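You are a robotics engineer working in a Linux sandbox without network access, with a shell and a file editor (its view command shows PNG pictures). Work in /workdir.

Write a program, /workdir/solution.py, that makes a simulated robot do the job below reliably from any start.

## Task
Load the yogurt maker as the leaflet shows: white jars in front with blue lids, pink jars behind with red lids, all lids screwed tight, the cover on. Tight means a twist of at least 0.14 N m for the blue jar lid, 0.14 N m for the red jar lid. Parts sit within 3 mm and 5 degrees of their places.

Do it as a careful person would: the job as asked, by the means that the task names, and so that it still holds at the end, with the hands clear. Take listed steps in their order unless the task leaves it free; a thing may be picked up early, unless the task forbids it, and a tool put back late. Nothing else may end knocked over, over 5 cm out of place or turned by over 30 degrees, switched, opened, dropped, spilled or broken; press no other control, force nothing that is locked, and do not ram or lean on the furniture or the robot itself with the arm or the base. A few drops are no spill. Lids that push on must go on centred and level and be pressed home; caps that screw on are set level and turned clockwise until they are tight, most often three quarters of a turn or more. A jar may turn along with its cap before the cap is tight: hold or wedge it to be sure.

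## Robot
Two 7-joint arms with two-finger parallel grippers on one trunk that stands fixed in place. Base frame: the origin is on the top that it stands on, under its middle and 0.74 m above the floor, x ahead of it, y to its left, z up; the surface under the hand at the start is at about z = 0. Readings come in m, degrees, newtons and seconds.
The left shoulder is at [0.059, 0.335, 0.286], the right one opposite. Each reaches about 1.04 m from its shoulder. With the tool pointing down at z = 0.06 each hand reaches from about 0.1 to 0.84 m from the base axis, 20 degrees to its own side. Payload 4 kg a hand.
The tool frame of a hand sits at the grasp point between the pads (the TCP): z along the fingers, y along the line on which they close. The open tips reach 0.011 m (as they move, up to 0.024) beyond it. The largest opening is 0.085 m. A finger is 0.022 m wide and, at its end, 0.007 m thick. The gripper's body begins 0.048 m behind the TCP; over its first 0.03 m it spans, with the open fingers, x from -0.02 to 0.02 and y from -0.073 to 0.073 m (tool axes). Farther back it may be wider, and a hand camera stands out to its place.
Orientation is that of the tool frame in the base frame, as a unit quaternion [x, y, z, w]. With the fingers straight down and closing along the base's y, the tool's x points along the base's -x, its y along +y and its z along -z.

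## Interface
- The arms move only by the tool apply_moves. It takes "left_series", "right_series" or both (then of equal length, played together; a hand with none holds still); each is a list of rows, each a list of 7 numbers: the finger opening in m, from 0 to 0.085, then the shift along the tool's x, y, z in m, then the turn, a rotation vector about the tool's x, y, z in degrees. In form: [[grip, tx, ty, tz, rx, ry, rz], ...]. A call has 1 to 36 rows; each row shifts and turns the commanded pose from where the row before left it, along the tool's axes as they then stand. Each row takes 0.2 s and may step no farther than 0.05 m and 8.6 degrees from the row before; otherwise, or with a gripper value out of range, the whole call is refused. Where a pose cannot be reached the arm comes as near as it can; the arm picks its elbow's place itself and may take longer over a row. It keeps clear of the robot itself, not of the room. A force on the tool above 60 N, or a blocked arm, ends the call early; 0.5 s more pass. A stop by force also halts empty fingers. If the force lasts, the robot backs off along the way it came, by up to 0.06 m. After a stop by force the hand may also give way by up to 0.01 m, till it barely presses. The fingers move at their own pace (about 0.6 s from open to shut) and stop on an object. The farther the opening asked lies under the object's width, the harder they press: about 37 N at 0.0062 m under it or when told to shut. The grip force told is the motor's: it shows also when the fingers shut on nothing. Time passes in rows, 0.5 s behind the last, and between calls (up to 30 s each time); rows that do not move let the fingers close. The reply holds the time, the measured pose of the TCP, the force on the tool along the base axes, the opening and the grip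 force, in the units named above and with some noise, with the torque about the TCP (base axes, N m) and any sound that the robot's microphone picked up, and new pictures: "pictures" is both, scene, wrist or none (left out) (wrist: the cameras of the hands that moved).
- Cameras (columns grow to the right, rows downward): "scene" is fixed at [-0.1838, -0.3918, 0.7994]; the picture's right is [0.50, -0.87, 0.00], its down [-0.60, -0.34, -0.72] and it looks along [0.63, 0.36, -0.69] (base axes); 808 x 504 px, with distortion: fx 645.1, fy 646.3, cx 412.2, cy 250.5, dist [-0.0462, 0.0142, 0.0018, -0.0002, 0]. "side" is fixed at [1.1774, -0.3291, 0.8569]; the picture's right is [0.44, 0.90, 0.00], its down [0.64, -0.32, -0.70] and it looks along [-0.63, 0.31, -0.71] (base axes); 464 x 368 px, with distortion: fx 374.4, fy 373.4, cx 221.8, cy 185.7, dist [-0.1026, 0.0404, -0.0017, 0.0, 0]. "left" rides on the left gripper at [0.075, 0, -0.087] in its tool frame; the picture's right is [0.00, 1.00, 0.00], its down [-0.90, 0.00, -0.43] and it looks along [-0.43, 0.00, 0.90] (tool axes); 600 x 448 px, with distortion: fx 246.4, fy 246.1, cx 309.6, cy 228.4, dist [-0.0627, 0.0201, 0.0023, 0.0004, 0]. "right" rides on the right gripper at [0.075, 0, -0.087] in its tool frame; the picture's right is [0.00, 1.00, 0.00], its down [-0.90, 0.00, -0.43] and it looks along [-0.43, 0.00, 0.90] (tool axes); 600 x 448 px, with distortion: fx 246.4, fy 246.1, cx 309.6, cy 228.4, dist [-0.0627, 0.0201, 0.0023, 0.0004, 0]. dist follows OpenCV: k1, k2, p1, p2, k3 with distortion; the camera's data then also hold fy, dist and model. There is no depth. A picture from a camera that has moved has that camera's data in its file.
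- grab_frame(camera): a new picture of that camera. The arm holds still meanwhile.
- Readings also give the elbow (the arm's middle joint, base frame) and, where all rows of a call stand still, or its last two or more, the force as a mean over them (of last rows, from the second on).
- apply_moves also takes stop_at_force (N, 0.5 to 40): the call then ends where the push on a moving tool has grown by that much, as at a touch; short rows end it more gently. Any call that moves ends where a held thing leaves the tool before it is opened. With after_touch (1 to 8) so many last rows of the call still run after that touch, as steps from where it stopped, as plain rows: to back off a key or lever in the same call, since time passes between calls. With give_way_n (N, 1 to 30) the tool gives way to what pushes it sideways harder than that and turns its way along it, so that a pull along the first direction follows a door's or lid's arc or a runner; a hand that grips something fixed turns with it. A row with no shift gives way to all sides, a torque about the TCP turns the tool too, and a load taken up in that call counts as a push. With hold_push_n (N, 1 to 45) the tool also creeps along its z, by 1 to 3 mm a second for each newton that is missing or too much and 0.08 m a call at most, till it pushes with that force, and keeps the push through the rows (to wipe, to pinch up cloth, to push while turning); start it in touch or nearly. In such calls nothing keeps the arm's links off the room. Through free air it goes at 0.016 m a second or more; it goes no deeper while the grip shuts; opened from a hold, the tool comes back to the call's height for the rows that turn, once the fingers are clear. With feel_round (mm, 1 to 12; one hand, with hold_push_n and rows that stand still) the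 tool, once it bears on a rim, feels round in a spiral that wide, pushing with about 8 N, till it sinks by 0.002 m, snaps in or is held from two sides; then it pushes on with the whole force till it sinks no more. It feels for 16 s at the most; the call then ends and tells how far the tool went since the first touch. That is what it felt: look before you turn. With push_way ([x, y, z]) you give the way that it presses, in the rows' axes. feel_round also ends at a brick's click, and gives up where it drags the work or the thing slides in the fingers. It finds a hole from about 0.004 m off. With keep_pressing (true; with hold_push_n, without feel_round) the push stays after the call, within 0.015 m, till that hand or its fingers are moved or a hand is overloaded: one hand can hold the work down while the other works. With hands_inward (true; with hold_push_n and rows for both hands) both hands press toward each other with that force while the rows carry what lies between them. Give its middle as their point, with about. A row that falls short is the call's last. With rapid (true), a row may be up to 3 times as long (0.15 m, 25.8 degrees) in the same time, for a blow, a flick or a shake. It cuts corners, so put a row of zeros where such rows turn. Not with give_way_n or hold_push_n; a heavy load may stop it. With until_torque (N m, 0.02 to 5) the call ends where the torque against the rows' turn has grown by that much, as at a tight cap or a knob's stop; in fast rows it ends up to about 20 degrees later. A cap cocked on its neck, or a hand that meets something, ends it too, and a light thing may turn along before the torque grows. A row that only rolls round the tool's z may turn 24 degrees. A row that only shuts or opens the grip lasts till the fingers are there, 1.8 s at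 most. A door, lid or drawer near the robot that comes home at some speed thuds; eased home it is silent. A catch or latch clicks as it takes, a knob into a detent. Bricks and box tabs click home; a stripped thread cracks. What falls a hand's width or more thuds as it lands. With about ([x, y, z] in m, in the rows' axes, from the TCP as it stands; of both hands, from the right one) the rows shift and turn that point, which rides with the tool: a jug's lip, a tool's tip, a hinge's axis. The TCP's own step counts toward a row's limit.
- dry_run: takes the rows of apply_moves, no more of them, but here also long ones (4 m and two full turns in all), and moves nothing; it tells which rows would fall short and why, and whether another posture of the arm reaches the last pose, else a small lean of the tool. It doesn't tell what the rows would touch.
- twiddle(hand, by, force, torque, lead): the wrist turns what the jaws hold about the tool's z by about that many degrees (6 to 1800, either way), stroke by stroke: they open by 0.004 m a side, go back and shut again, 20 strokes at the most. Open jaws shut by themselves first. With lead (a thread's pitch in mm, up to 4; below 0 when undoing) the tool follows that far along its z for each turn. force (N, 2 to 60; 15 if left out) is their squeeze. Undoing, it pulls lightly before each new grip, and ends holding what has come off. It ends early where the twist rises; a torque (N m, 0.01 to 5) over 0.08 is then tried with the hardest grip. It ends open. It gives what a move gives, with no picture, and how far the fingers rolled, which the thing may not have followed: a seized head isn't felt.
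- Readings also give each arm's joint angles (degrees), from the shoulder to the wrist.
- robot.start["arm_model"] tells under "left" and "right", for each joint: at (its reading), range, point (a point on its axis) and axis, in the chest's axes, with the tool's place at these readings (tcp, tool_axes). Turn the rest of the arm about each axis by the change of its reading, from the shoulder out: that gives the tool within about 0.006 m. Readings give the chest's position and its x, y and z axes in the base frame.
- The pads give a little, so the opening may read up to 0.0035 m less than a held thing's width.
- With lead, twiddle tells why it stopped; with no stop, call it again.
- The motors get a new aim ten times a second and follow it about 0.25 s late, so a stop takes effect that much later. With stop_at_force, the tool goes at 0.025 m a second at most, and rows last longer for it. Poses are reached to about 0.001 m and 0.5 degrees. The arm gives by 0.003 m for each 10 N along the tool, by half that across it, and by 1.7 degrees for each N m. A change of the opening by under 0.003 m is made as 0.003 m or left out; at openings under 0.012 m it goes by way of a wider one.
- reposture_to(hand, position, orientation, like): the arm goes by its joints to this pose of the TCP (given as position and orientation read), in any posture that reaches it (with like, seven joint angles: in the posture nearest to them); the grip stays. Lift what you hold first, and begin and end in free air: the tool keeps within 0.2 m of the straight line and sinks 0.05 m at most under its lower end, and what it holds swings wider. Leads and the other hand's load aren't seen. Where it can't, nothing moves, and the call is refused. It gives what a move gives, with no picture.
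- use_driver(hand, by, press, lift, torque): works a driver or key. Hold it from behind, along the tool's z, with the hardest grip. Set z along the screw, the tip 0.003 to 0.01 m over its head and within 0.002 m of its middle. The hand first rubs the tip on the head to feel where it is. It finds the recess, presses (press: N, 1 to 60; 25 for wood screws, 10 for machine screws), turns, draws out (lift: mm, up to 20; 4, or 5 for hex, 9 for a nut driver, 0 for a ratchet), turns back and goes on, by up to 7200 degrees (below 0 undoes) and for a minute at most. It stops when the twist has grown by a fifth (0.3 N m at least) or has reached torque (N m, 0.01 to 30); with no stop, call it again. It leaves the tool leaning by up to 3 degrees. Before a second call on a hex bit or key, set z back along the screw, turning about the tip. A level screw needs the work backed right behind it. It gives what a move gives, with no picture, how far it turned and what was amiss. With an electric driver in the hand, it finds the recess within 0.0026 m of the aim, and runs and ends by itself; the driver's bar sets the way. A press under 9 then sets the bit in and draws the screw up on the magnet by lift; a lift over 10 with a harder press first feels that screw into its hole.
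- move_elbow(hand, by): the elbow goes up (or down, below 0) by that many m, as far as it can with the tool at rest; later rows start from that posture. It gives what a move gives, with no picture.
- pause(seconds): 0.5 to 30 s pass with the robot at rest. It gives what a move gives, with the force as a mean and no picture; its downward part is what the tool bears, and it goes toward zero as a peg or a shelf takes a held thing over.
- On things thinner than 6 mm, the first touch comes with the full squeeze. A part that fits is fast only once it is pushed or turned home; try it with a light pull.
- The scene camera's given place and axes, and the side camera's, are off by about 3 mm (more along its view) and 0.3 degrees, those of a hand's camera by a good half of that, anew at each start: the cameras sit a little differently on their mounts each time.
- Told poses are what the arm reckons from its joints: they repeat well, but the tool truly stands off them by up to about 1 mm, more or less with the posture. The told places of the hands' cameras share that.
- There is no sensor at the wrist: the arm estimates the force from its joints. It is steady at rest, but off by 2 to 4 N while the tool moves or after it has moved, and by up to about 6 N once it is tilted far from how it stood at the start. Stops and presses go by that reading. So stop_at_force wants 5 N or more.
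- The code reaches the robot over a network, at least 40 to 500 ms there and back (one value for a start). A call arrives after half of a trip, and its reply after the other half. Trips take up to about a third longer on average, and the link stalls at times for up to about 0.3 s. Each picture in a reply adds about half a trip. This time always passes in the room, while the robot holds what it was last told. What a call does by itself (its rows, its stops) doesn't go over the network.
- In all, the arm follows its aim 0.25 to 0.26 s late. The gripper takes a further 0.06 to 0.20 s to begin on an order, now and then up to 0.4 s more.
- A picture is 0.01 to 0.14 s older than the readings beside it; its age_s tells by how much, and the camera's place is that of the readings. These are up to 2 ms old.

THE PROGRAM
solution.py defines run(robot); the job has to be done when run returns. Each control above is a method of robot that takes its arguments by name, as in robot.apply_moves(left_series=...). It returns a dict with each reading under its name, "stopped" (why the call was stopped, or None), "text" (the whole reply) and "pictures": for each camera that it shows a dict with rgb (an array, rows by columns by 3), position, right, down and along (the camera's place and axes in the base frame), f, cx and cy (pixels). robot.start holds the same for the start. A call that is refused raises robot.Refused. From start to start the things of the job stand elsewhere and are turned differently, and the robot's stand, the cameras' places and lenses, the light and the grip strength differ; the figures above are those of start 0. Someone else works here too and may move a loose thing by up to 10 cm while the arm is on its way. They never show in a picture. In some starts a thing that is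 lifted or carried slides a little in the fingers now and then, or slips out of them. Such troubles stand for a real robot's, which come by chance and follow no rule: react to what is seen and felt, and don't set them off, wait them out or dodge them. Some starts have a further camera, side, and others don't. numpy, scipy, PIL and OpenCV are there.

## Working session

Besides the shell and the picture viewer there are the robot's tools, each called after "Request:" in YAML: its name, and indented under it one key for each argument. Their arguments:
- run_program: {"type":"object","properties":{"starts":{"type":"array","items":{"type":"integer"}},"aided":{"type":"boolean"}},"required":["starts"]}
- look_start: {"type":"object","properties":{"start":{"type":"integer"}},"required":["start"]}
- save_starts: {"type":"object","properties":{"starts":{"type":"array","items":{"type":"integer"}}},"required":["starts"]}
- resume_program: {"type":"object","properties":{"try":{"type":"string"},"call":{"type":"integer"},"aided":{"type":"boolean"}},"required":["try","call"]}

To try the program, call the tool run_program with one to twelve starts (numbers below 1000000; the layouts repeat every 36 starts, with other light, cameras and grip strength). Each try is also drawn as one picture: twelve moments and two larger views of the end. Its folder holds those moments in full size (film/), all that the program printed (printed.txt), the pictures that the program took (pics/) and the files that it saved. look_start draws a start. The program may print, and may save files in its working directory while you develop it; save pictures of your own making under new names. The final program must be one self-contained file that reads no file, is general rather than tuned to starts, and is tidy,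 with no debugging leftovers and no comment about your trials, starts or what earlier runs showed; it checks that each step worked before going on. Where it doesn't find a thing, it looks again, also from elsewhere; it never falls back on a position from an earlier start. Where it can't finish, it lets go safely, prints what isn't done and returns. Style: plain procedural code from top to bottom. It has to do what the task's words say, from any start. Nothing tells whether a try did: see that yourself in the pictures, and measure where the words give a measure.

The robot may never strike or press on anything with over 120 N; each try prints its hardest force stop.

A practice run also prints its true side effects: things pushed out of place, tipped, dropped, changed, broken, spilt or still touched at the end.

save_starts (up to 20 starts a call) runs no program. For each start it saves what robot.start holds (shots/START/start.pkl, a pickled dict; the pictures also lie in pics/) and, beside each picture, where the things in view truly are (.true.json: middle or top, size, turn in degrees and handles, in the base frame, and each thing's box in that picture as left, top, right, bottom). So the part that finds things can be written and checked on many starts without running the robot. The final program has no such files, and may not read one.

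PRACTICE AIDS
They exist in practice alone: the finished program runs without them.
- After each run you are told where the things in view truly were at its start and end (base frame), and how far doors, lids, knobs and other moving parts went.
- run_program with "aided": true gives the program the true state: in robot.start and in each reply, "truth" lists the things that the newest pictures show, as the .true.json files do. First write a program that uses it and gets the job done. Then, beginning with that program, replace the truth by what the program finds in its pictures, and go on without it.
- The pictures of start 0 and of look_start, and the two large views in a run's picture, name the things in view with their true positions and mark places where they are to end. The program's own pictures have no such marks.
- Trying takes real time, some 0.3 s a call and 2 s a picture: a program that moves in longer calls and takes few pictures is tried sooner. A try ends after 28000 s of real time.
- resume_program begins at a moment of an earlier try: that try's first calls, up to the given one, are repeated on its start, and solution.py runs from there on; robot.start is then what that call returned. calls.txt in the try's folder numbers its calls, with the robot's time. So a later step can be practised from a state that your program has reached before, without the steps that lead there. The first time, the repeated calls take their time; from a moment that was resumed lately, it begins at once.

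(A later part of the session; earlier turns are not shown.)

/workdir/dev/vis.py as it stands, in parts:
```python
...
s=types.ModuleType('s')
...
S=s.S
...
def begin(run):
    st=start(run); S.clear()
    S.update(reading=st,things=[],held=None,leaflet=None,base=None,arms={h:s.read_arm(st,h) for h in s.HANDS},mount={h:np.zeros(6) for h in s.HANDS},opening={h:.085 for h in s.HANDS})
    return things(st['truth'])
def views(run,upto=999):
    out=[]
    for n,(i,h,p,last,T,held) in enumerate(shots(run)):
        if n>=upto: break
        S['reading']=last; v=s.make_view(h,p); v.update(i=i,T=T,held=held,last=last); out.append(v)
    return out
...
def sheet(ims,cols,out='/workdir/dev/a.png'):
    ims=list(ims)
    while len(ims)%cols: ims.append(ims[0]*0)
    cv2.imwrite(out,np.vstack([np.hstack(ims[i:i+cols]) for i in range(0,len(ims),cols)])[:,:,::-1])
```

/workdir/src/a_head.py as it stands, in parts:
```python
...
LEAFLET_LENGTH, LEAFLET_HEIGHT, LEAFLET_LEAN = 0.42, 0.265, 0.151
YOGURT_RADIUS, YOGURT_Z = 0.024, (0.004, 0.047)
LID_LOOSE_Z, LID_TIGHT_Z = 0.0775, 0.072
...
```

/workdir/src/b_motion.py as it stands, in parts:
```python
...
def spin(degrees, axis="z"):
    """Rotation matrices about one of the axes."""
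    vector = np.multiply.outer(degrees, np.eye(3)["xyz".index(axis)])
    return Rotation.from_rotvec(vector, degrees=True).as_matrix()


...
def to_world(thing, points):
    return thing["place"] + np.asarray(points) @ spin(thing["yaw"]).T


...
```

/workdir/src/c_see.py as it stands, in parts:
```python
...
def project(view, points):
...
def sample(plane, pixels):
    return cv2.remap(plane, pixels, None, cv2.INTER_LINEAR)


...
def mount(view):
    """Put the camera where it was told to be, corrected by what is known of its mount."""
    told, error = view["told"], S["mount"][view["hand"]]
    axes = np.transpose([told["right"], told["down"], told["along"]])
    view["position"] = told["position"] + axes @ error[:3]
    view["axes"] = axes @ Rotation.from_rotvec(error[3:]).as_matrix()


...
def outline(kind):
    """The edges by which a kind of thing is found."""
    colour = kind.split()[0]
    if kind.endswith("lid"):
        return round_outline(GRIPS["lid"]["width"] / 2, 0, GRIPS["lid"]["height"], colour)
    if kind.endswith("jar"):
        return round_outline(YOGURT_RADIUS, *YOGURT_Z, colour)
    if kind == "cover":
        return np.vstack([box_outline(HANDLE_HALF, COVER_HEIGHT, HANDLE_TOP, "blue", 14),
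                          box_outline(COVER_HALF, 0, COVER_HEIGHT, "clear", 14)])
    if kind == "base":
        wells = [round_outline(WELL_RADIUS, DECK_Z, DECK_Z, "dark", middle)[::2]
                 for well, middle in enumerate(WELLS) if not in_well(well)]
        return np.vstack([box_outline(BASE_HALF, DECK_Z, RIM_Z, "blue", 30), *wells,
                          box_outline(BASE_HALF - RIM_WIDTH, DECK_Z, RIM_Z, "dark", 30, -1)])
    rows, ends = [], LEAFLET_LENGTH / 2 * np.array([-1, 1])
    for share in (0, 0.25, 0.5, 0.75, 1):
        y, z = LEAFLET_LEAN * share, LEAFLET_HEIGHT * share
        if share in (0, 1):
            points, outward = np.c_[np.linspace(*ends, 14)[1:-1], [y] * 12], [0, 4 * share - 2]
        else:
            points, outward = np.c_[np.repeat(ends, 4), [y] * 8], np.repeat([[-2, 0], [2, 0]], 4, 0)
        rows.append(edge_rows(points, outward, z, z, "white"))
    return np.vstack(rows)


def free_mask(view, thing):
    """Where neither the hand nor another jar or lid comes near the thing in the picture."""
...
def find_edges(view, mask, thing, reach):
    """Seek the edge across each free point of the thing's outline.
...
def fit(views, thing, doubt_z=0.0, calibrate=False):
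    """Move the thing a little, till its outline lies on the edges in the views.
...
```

View /workdir/dev/a.png

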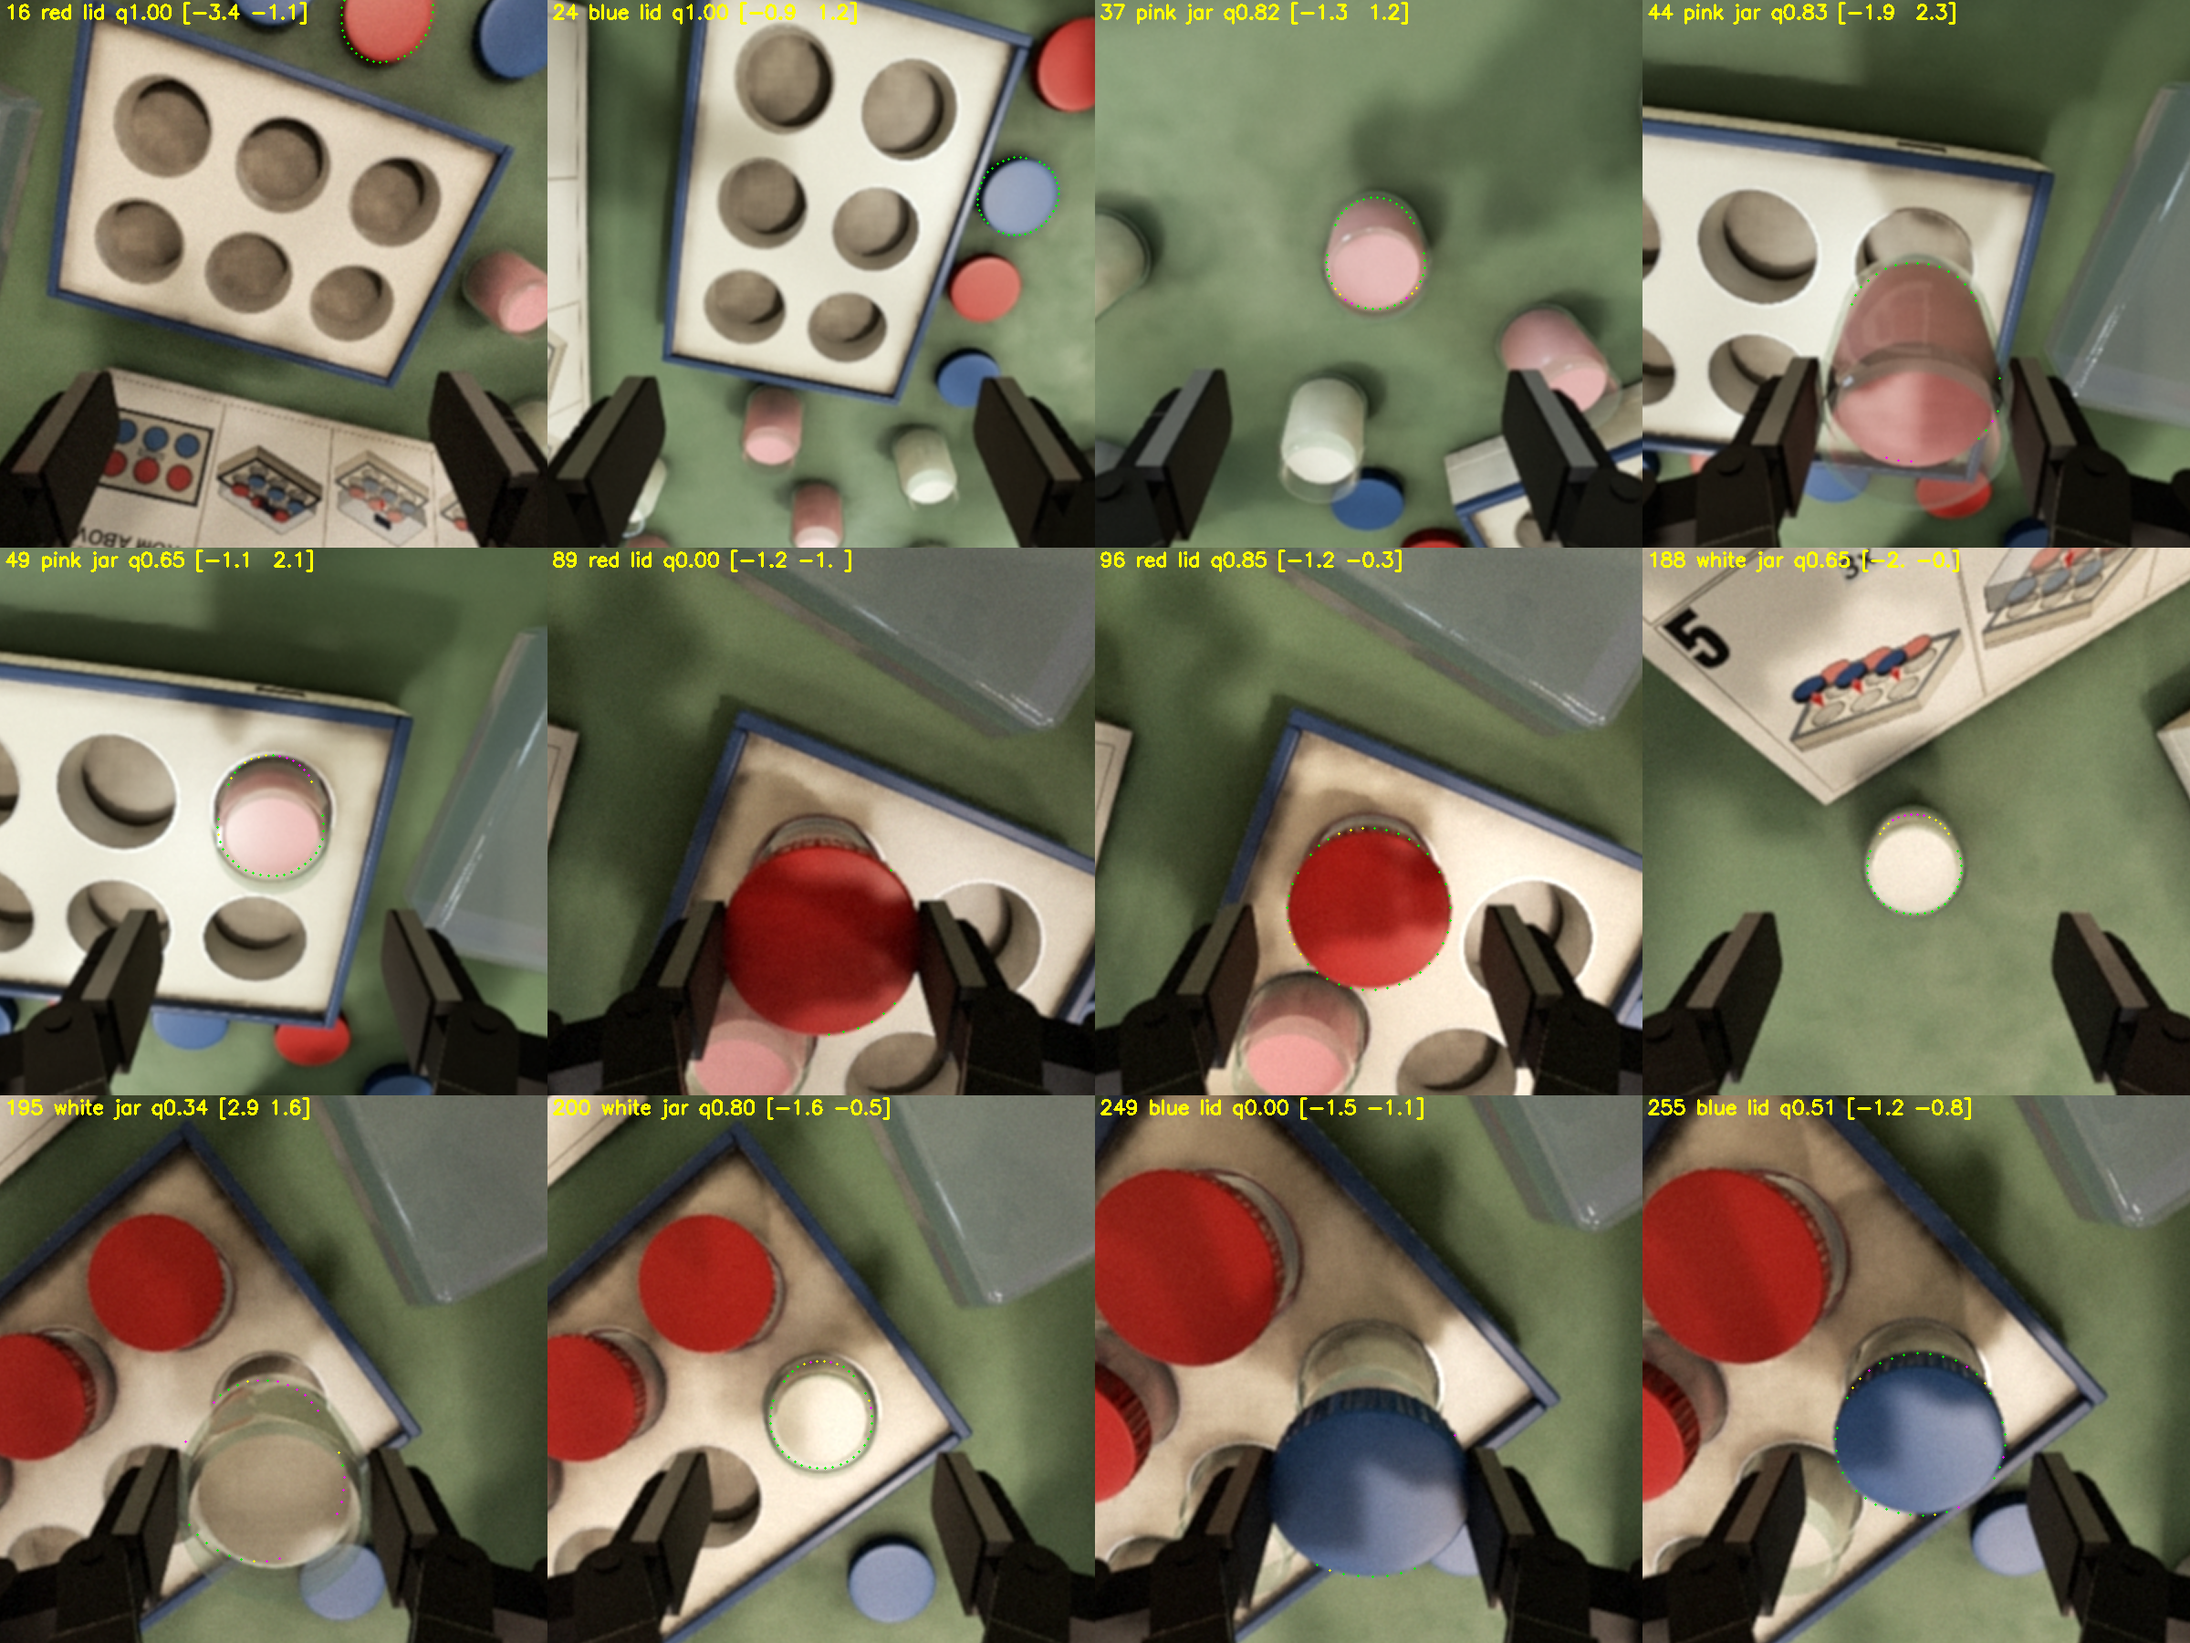

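```bash
cd /workdir && cat > dev/t7.py <<'E'
from vis import *
import copy
from multiprocessing import Pool
cv2.setNumThreads(1)
def calib(V,T):
    S['things']=copy.deepcopy(T); base=S['base']=[t for t in S['things'] if t['kind']=='base'][0]; tb=[t for t in T if t['kind']=='base'][0]; off={}
    for h in s.HANDS:
        W=[v for v in V[8:14] if v['hand']==h][:3]
        if len(W)==3: s.fit(W,base,calibrate=True); off[h]=base['place']-tb['place']
    for v in V: s.mount(v)
    return off
def one(run):
    rng=np.random.default_rng(1); T=begin(run); V=views(run); off=calib(V,T); res=[]
    for v in V[8:]:
        if v['hand'] not in off: continue
        S['things']=copy.deepcopy(v['T']); S['reading']=v['last']
        for t in S['things']:
            if t['kind'] in('base','leaflet') or abs(t['place'][2])>.002: continue
            d=t['place']-v['position']; ang=np.degrees(np.arctan2(np.hypot(*d[:2]),-d[2]))
            if ang>45: continue
            old=t['place'].copy(); oy=t['yaw']; t['place'][:2]+=rng.normal(0,.002,2); q=s.fit([v],t); e=t['place']-old-off[v['hand']]; u=d[:2]/np.linalg.norm(d[:2])
            if q>0: res.append((t['kind'],ang,q,e[:2]@u*1e3,np.cross([*u,0],e)[2]*1e3,t['yaw']-oy,run,v['i']))
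            t['place']=old; t['yaw']=oy
    return res
if __name__=='__main__':
    R=sum(Pool(2).map(one,sorted(glob.glob('runs/020_*')+glob.glob('runs/015_*'))),[])
    for k in('pink jar','white jar','red lid','blue lid','cover'):
        for lo,hi in((0,15),(15,30),(30,45)):
            a=np.array([r[1:6] for r in R if r[0]==k and lo<=r[1]<hi])
            if len(a): print('%-9s %d-%d n%3d'%(k,lo,hi,len(a)),'q',np.percentile(a[:,1],[0,10,50]),'radial',np.percentile(a[:,2],[0,10,50,90,100]),'tang',np.percentile(a[:,3],[0,10,50,90,100]),'yaw %.1f'%np.abs(a[:,4]).max())
    for r in R:
        if np.hypot(r[3],r[4])>3.5: print(r[0],np.array(r[1:6]),r[6:])
E
OMP_NUM_THREADS=1 python3 dev/t7.py
```

```text
pink jar  0-15 n  1 q [0.82 0.82 0.82] radial [0.42 0.42 0.42 0.42 0.42] tang [0.45 0.45 0.45 0.45 0.45] yaw 0.0
pink jar  15-30 n 42 q [0.65 0.75 0.87] radial [0.14 0.4  0.85 1.72 1.86] tang [-1.63 -0.51  0.17  1.35  1.63] yaw 0.0
pink jar  30-45 n 79 q [0.55 0.85 0.95] radial [-0.67  0.75  1.81  3.55  4.93] tang [-2.1  -0.52  0.26  1.06  2.38] yaw 0.0
white jar 0-15 n  3 q [0.65 0.68 0.78] radial [-0.81 -0.52  0.63  2.16  2.54] tang [-0.28 -0.27 -0.22  0.49  0.66] yaw 0.0
white jar 15-30 n 37 q [0.62 0.68 0.83] radial [-4.03  0.12  1.16  2.05  2.21] tang [-1.45 -0.58  0.06  1.12  1.45] yaw 0.0
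white jar 30-45 n106 q [0.73 0.81 0.9 ] radial [-0.38  1.06  2.27  3.64  4.94] tang [-2.15 -1.1   0.21  1.21  2.2 ] yaw 0.0
red lid   0-15 n 16 q [0.85 0.93 1.  ] radial [-0.83 -0.65  0.3   0.87  1.06] tang [-1.19 -0.57  0.16  0.82  1.54] yaw 0.0
red lid   15-30 n 52 q [0.82 0.9  1.  ] radial [-0.92 -0.15  0.61  1.51  2.1 ] tang [-1.31 -0.78  0.01  0.53  1.19] yaw 0.0
red lid   30-45 n138 q [0.28 0.67 1.  ] radial [-0.88  0.22  1.3   2.82  5.49] tang [-2.33 -0.92  0.02  0.87  1.66] yaw 0.0
blue lid  0-15 n 11 q [0.93 0.95 1.  ] radial [-0.83 -0.24  0.04  0.6   0.63] tang [-1.01 -0.96 -0.2   0.87  1.27] yaw 0.0
blue lid  15-30 n 89 q [0.8  0.97 1.  ] radial [-0.87 -0.19  0.59  1.45  3.23] tang [-1.52 -0.58 -0.04  0.81  1.41] yaw 0.0
blue lid  30-45 n204 q [0.55 0.78 1.  ] radial [-0.77  0.55  1.51  3.2   6.81] tang [-2.1  -0.94 -0.2   0.57  1.45] yaw 0.0
cover     0-15 n  2 q [0.88 0.89 0.91] radial [-0.09  0.04  0.53  1.03  1.15] tang [-0.66 -0.48  0.24  0.96  1.14] yaw 0.4
cover     15-30 n  2 q [0.76 0.78 0.84] radial [-1.06 -0.8   0.24  1.28  1.54] tang [0.71 0.74 0.87 0.99 1.02] yaw 0.3
cover     30-45 n 36 q [0.71 0.78 0.93] radial [-2.42  0.24  1.09  2.01  2.52] tang [-2.6  -1.57 -0.46  0.66  2.77] yaw 0.8
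blue lid [42.2   1.    4.   -0.26  0.  ] ('runs/015_start2', 21)
red lid [44.28  1.    5.49 -0.09  0.  ] ('runs/015_start2', 21)
white jar [39.37  0.9   3.33  1.2   0.  ] ('runs/015_start2', 24)
blue lid [39.23  0.95  5.54 -0.16  0.  ] ('runs/015_start2', 26)
red lid [39.69  1.    3.52 -0.25  0.  ] ('runs/015_start2', 28)
white jar [44.66  0.81  3.63  0.25  0.  ] ('runs/015_start2', 35)
white jar [42.3   0.78  3.76 -0.15  0.  ] ('runs/015_start2', 75)
blue lid [44.85  1.    3.56 -0.22  0.  ] ('runs/015_start2', 89)
white jar [37.66  0.84  3.56 -1.52  0.  ] ('runs/015_start2', 197)
blue lid [39.08  0.95  3.64 -0.53  0.  ] ('runs/015_start2', 211)
white jar [39.76  0.9   3.44  1.88  0.  ] ('runs/015_start2', 213)
blue lid [34.85  1.    3.89 -0.43  0.  ] ('runs/015_start2', 220)
blue lid [35.    1.    4.39 -0.51  0.  ] ('runs/015_start2', 227)
blue lid [42.78  1.    4.4  -0.08  0.  ] ('runs/015_start2', 266)
pink jar [42.79  0.85  4.65  0.25  0.  ] ('runs/015_start29', 18)
blue lid [43.61  0.82  5.33  0.38  0.  ] ('runs/015_start29', 18)
white jar [43.64  1.    3.52 -1.17  0.  ] ('runs/015_start29', 24)
blue lid [37.38  0.96  4.53 -0.57  0.  ] ('runs/015_start29', 24)
blue lid [44.78  0.88  6.81 -0.26  0.  ] ('runs/015_start29', 80)
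red lid [44.58  1.    3.69  0.29  0.  ] ('runs/015_start35', 28)
white jar [20.21  0.78 -4.03 -0.07  0.  ] ('runs/015_start35', 50)
white jar [42.54  1.    3.77  1.26  0.  ] ('runs/015_start35', 73)
pink jar [43.66  0.95  4.37  0.26  0.  ] ('runs/015_start8', 18)
red lid [40.75  1.    3.65 -0.3   0.  ] ('runs/015_start8', 20)
blue lid [42.16  0.83  4.25 -0.3   0.  ] ('runs/015_start8', 27)
pink jar [41.91  0.55  4.14  0.12  0.  ] ('runs/020_start10', 18)
white jar [41.03  0.93  4.09 -0.55  0.  ] ('runs/020_start10', 20)
pink jar [43.2   0.6   4.93 -0.02  0.  ] ('runs/020_start14', 20)
white jar [39.01  0.88  3.68  1.27  0.  ] ('runs/020_start14', 22)
blue lid [39.65  1.    4.08  0.53  0.  ] ('runs/020_start14', 22)
white jar [44.04  0.82  3.84  0.34  0.  ] ('runs/020_start20', 28)
pink jar [39.89  0.97  3.54  0.71  0.  ] ('runs/020_start20', 28)
pink jar [40.67  0.85  4.29  0.34  0.  ] ('runs/020_start23', 17)
pink jar [38.98  0.97  4.04  0.08  0.  ] ('runs/020_start23', 27)
blue lid [41.39  1.    3.69  0.29  0.  ] ('runs/020_start23', 27)
red lid [44.03  1.    3.4  -1.24  0.  ] ('runs/020_start23', 29)
white jar [44.68  1.    3.71  0.12  0.  ] ('runs/020_start26', 19)
blue lid [41.5   1.    3.98 -1.04  0.  ] ('runs/020_start26', 21)
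white jar [40.36  1.    3.66  0.38  0.  ] ('runs/020_start26', 28)
blue lid [39.78  1.    5.08  0.06  0.  ] ('runs/020_start26', 28)
pink jar [38.58  0.9   3.5  -0.59  0.  ] ('runs/020_start26', 31)
white jar [41.92  1.    3.57  0.86  0.  ] ('runs/020_start30', 17)
red lid [40.9   1.    3.76  0.13  0.  ] ('runs/020_start30', 19)
white jar [42.41  0.97  3.51  0.93  0.  ] ('runs/020_start30', 23)
pink jar [37.27  0.75  3.55  0.09  0.  ] ('runs/020_start30', 23)
blue lid [37.92  1.    3.78 -0.14  0.  ] ('runs/020_start30', 23)
white jar [44.75  1.    3.98 -0.2   0.  ] ('runs/020_start30', 25)
pink jar [44.77  0.88  4.19 -0.29  0.  ] ('runs/020_start32', 21)
white jar [39.79  1.    3.97 -0.04  0.  ] ('runs/020_start32', 25)
blue lid [39.63  1.    3.91 -0.44  0.  ] ('runs/020_start32', 25)
blue lid [40.68  0.9   4.23 -0.95  0.  ] ('runs/020_start32', 25)
white jar [43.78  0.9   4.94  2.08  0.  ] ('runs/020_start4', 23)
white jar [44.72  1.    4.09 -1.51  0.  ] ('runs/020_start7', 19)
red lid [39.76  0.92  3.5  -0.62  0.  ] ('runs/020_start7', 19)
red lid [44.9   1.    4.24  1.24  0.  ] ('runs/020_start71', 31)
```

```bash
cd /workdir && cat > dev/t8.py <<'E'
from t7 import *
def one(run):
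    T=begin(run); V=views(run); off=calib(V,T); res=[]
    for v in V[8:]:
        if v['hand'] not in off: continue
        S['things']=copy.deepcopy(v['T']); S['reading']=v['last']
        for t in S['things']:
            if t['kind'] in('base','leaflet','cover') or abs(t['place'][2])>.002: continue
            d=t['place']-v['position']; ang=np.degrees(np.arctan2(np.hypot(*d[:2]),-d[2]))
            if ang>42: continue
            t['place']=t['place']+off[v['hand']]*[1,1,0]
            P,R,M=s.find_edges(v,s.free_mask(v,t),t,.004); sc=np.linalg.norm(R[:,:2],axis=1)
            res+=[(t['kind'],a,b) for a,b in zip(R[:,2]/sc,M/sc*1e3)]
    return res,[S['mount'][h] for h in off]
O=Pool(2).map(one,sorted(glob.glob('runs/020_*')+glob.glob('runs/015_*'))); R=sum([o[0] for o in O],[])
m=np.array(sum([o[1] for o in O],[])); print('mount',m.mean(0)*1e3,m.std(0)*1e3)
for k in('pink jar','white jar','red lid','blue lid'):
    a=np.array([r[1:] for r in R if r[0]==k]); print(k)
    for lo in np.arange(-.8,.8,.2):
        b=a[(a[:,0]>=lo)&(a[:,0]<lo+.2),1]; print('   t %.1f n%4d nan %.2f'%(lo+.1,len(b),np.isnan(b).mean()),np.nanpercentile(b,[10,50,90]))
E
OMP_NUM_THREADS=1 python3 dev/t8.py
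```

```text
mount [ 0.49  0.36 -0.94 -1.88 -0.45 -0.3 ] [1.11 1.13 1.95 2.59 2.17 1.1 ]
pink jar
   t -0.7 n 282 nan 0.13 [-2.03 -1.01 -0.22]
   t -0.5 n 488 nan 0.02 [-1.84 -0.9  -0.06]
   t -0.3 n 545 nan 0.03 [-1.79 -0.84  0.09]
   t -0.1 n 616 nan 0.02 [-1.48 -0.46  0.46]
   t 0.1 n 373 nan 0.00 [-0.35  0.62  1.68]
   t 0.3 n 403 nan 0.03 [0.02 1.09 2.91]
   t 0.5 n 431 nan 0.26 [-0.    1.06  2.99]
   t 0.7 n 336 nan 0.09 [0.48 1.48 2.44]
white jar
   t -0.7 n 415 nan 0.01 [-2.68 -1.66 -0.46]
   t -0.5 n 502 nan 0.01 [-2.39 -1.31  0.32]
   t -0.3 n 556 nan 0.03 [-1.97 -0.51  3.13]
   t -0.1 n 617 nan 0.02 [-1.07  0.54  2.98]
   t 0.1 n 412 nan 0.00 [-0.48  0.56  1.69]
   t 0.3 n 443 nan 0.05 [-0.19  1.16  2.7 ]
   t 0.5 n 450 nan 0.05 [-0.05  1.2   2.52]
   t 0.7 n 348 nan 0.05 [0.26 1.23 2.39]
red lid
   t -0.7 n 358 nan 0.25 [-4.09 -2.76 -1.25]
   t -0.5 n 849 nan 0.12 [-3.07 -1.98 -0.78]
   t -0.3 n 886 nan 0.05 [-2.21 -1.12 -0.3 ]
   t -0.1 n 971 nan 0.01 [-1.11 -0.08  0.85]
   t 0.1 n 869 nan 0.00 [-0.36  0.53  1.47]
   t 0.3 n 838 nan 0.00 [-0.57  0.39  1.15]
   t 0.5 n 705 nan 0.00 [-0.56  0.35  1.27]
   t 0.7 n 734 nan 0.00 [-0.59  0.4   1.21]
blue lid
   t -0.7 n 564 nan 0.17 [-4.27 -3.11 -1.41]
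   t -0.5 n1112 nan 0.07 [-3.42 -2.16 -0.67]
   t -0.3 n1380 nan 0.01 [-2.37 -1.14 -0.15]
   t -0.1 n1369 nan 0.00 [-1.25 -0.18  0.89]
   t 0.1 n1038 nan 0.00 [-0.35  0.52  1.44]
   t 0.3 n1130 nan 0.00 [-0.48  0.32  1.22]
   t 0.5 n1107 nan 0.00 [-0.46  0.39  1.34]
   t 0.7 n 942 nan 0.01 [-0.3   0.58  1.49]
```

```bash
cd /workdir && sed -i 's/YOGURT_RADIUS, YOGURT_Z = 0.024, (0.004, 0.047)/YOGURT_RADIUS, YOGURT_Z = 0.024, (0.006, 0.0495)/' src/a_head.py && sed -i 's/return round_outline(GRIPS\["lid"\]\["width"\] \/ 2, 0, GRIPS\["lid"\]\["height"\], colour)/return round_outline(0.0279, 0.005, GRIPS["lid"]["height"], colour)/' src/c_see.py && OMP_NUM_THREADS=1 python3 dev/t7.py | head -15
cat > dev/t9.py <<'E'
from t7 import *
ims=[]
for run in sorted(glob.glob('runs/020_*')+glob.glob('runs/015_start35')):
    T=begin(run); V=views(run,15); off=calib(V,T); b=S['base']
    for side in(-1,1):
        z,x=np.mgrid[.056:-.002:-.001,-.135:.135:.001]; P=s.to_world(b,np.dstack([-side*x,side*.093+0*x,z])); n=s.spin(b['yaw'])[:,1]*side
        sc=[]
        for v in V:
            d=v['position']-P; r=np.linalg.norm(d,axis=2); sc.append((s.sample(s.free_mask(v,b),s.project(v,P))*np.maximum(d@n,0)/r**2).mean())
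        for k in np.argsort(sc)[::-1][:2 if side<0 else 1]:
            im=cv2.resize(s.sample(V[k]['rgb'],s.project(V[k],P)),None,fx=2,fy=2); cv2.putText(im,'%s %d %.1f'%(run[14:],k,sc[k]),(2,12),0,.45,(255,255,0),1); ims.append(im)
sheet(ims,3)
E
python3 dev/t9.py
```

```text
pink jar  0-15 n  1 q [0.88 0.88 0.88] radial [0.04 0.04 0.04 0.04 0.04] tang [0.53 0.53 0.53 0.53 0.53] yaw 0.0
pink jar  15-30 n 42 q [0.68 0.73 0.88] radial [-1.14 -0.61  0.01  0.77  1.3 ] tang [-1.54 -0.41  0.18  1.33  1.61] yaw 0.0
pink jar  30-45 n 79 q [0.52 0.87 0.96] radial [-2.28 -0.7   0.1   1.32  1.75] tang [-2.04 -0.36  0.32  1.06  2.19] yaw 0.0
white jar 0-15 n  3 q [0.75 0.75 0.75] radial [-0.69 -0.47  0.41  1.33  1.56] tang [-0.22 -0.21 -0.17  0.47  0.63] yaw 0.0
white jar 15-30 n 37 q [0.6  0.65 0.84] radial [-4.51 -0.88 -0.02  0.76  1.14] tang [-0.91 -0.61  0.26  0.99  1.35] yaw 0.0
white jar 30-45 n106 q [0.7  0.83 0.93] radial [-1.88 -0.8   0.53  1.43  2.15] tang [-2.15 -0.89  0.23  1.14  2.17] yaw 0.0
red lid   0-15 n 16 q [0.93 0.98 1.  ] radial [-1.11 -0.78 -0.03  0.44  0.71] tang [-0.94 -0.55  0.11  0.85  1.54] yaw 0.0
red lid   15-30 n 52 q [0.88 1.   1.  ] radial [-1.41 -0.81 -0.18  0.66  1.34] tang [-1.26 -0.73  0.05  0.54  1.08] yaw 0.0
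red lid   30-45 n138 q [0.32 0.72 1.  ] radial [-3.16 -1.21 -0.02  0.79  2.32] tang [-1.68 -0.95  0.    0.9   1.74] yaw 0.0
blue lid  0-15 n 11 q [1. 1. 1.] radial [-0.94 -0.36 -0.26  0.15  0.28] tang [-1.33 -1.14 -0.13  0.98  1.4 ] yaw 0.0
blue lid  15-30 n 88 q [0.87 1.   1.  ] radial [-1.79 -0.97 -0.19  0.76  1.69] tang [-1.4  -0.55 -0.02  0.74  1.33] yaw 0.0
blue lid  30-45 n204 q [0.57 0.88 1.  ] radial [-2.78 -1.07  0.17  1.5   2.75] tang [-1.64 -0.92 -0.22  0.58  1.49] yaw 0.0
cover     0-15 n  2 q [0.88 0.89 0.91] radial [-0.09  0.04  0.53  1.03  1.15] tang [-0.66 -0.48  0.24  0.96  1.14] yaw 0.4
cover     15-30 n  2 q [0.76 0.78 0.84] radial [-1.06 -0.8   0.24  1.28  1.54] tang [0.71 0.74 0.87 0.99 1.02] yaw 0.3
cover     30-45 n 36 q [0.71 0.78 0.93] radial [-2.42  0.24  1.09  2.01  2.52] tang [-2.6  -1.57 -0.46  0.66  2.77] yaw 0.8
```

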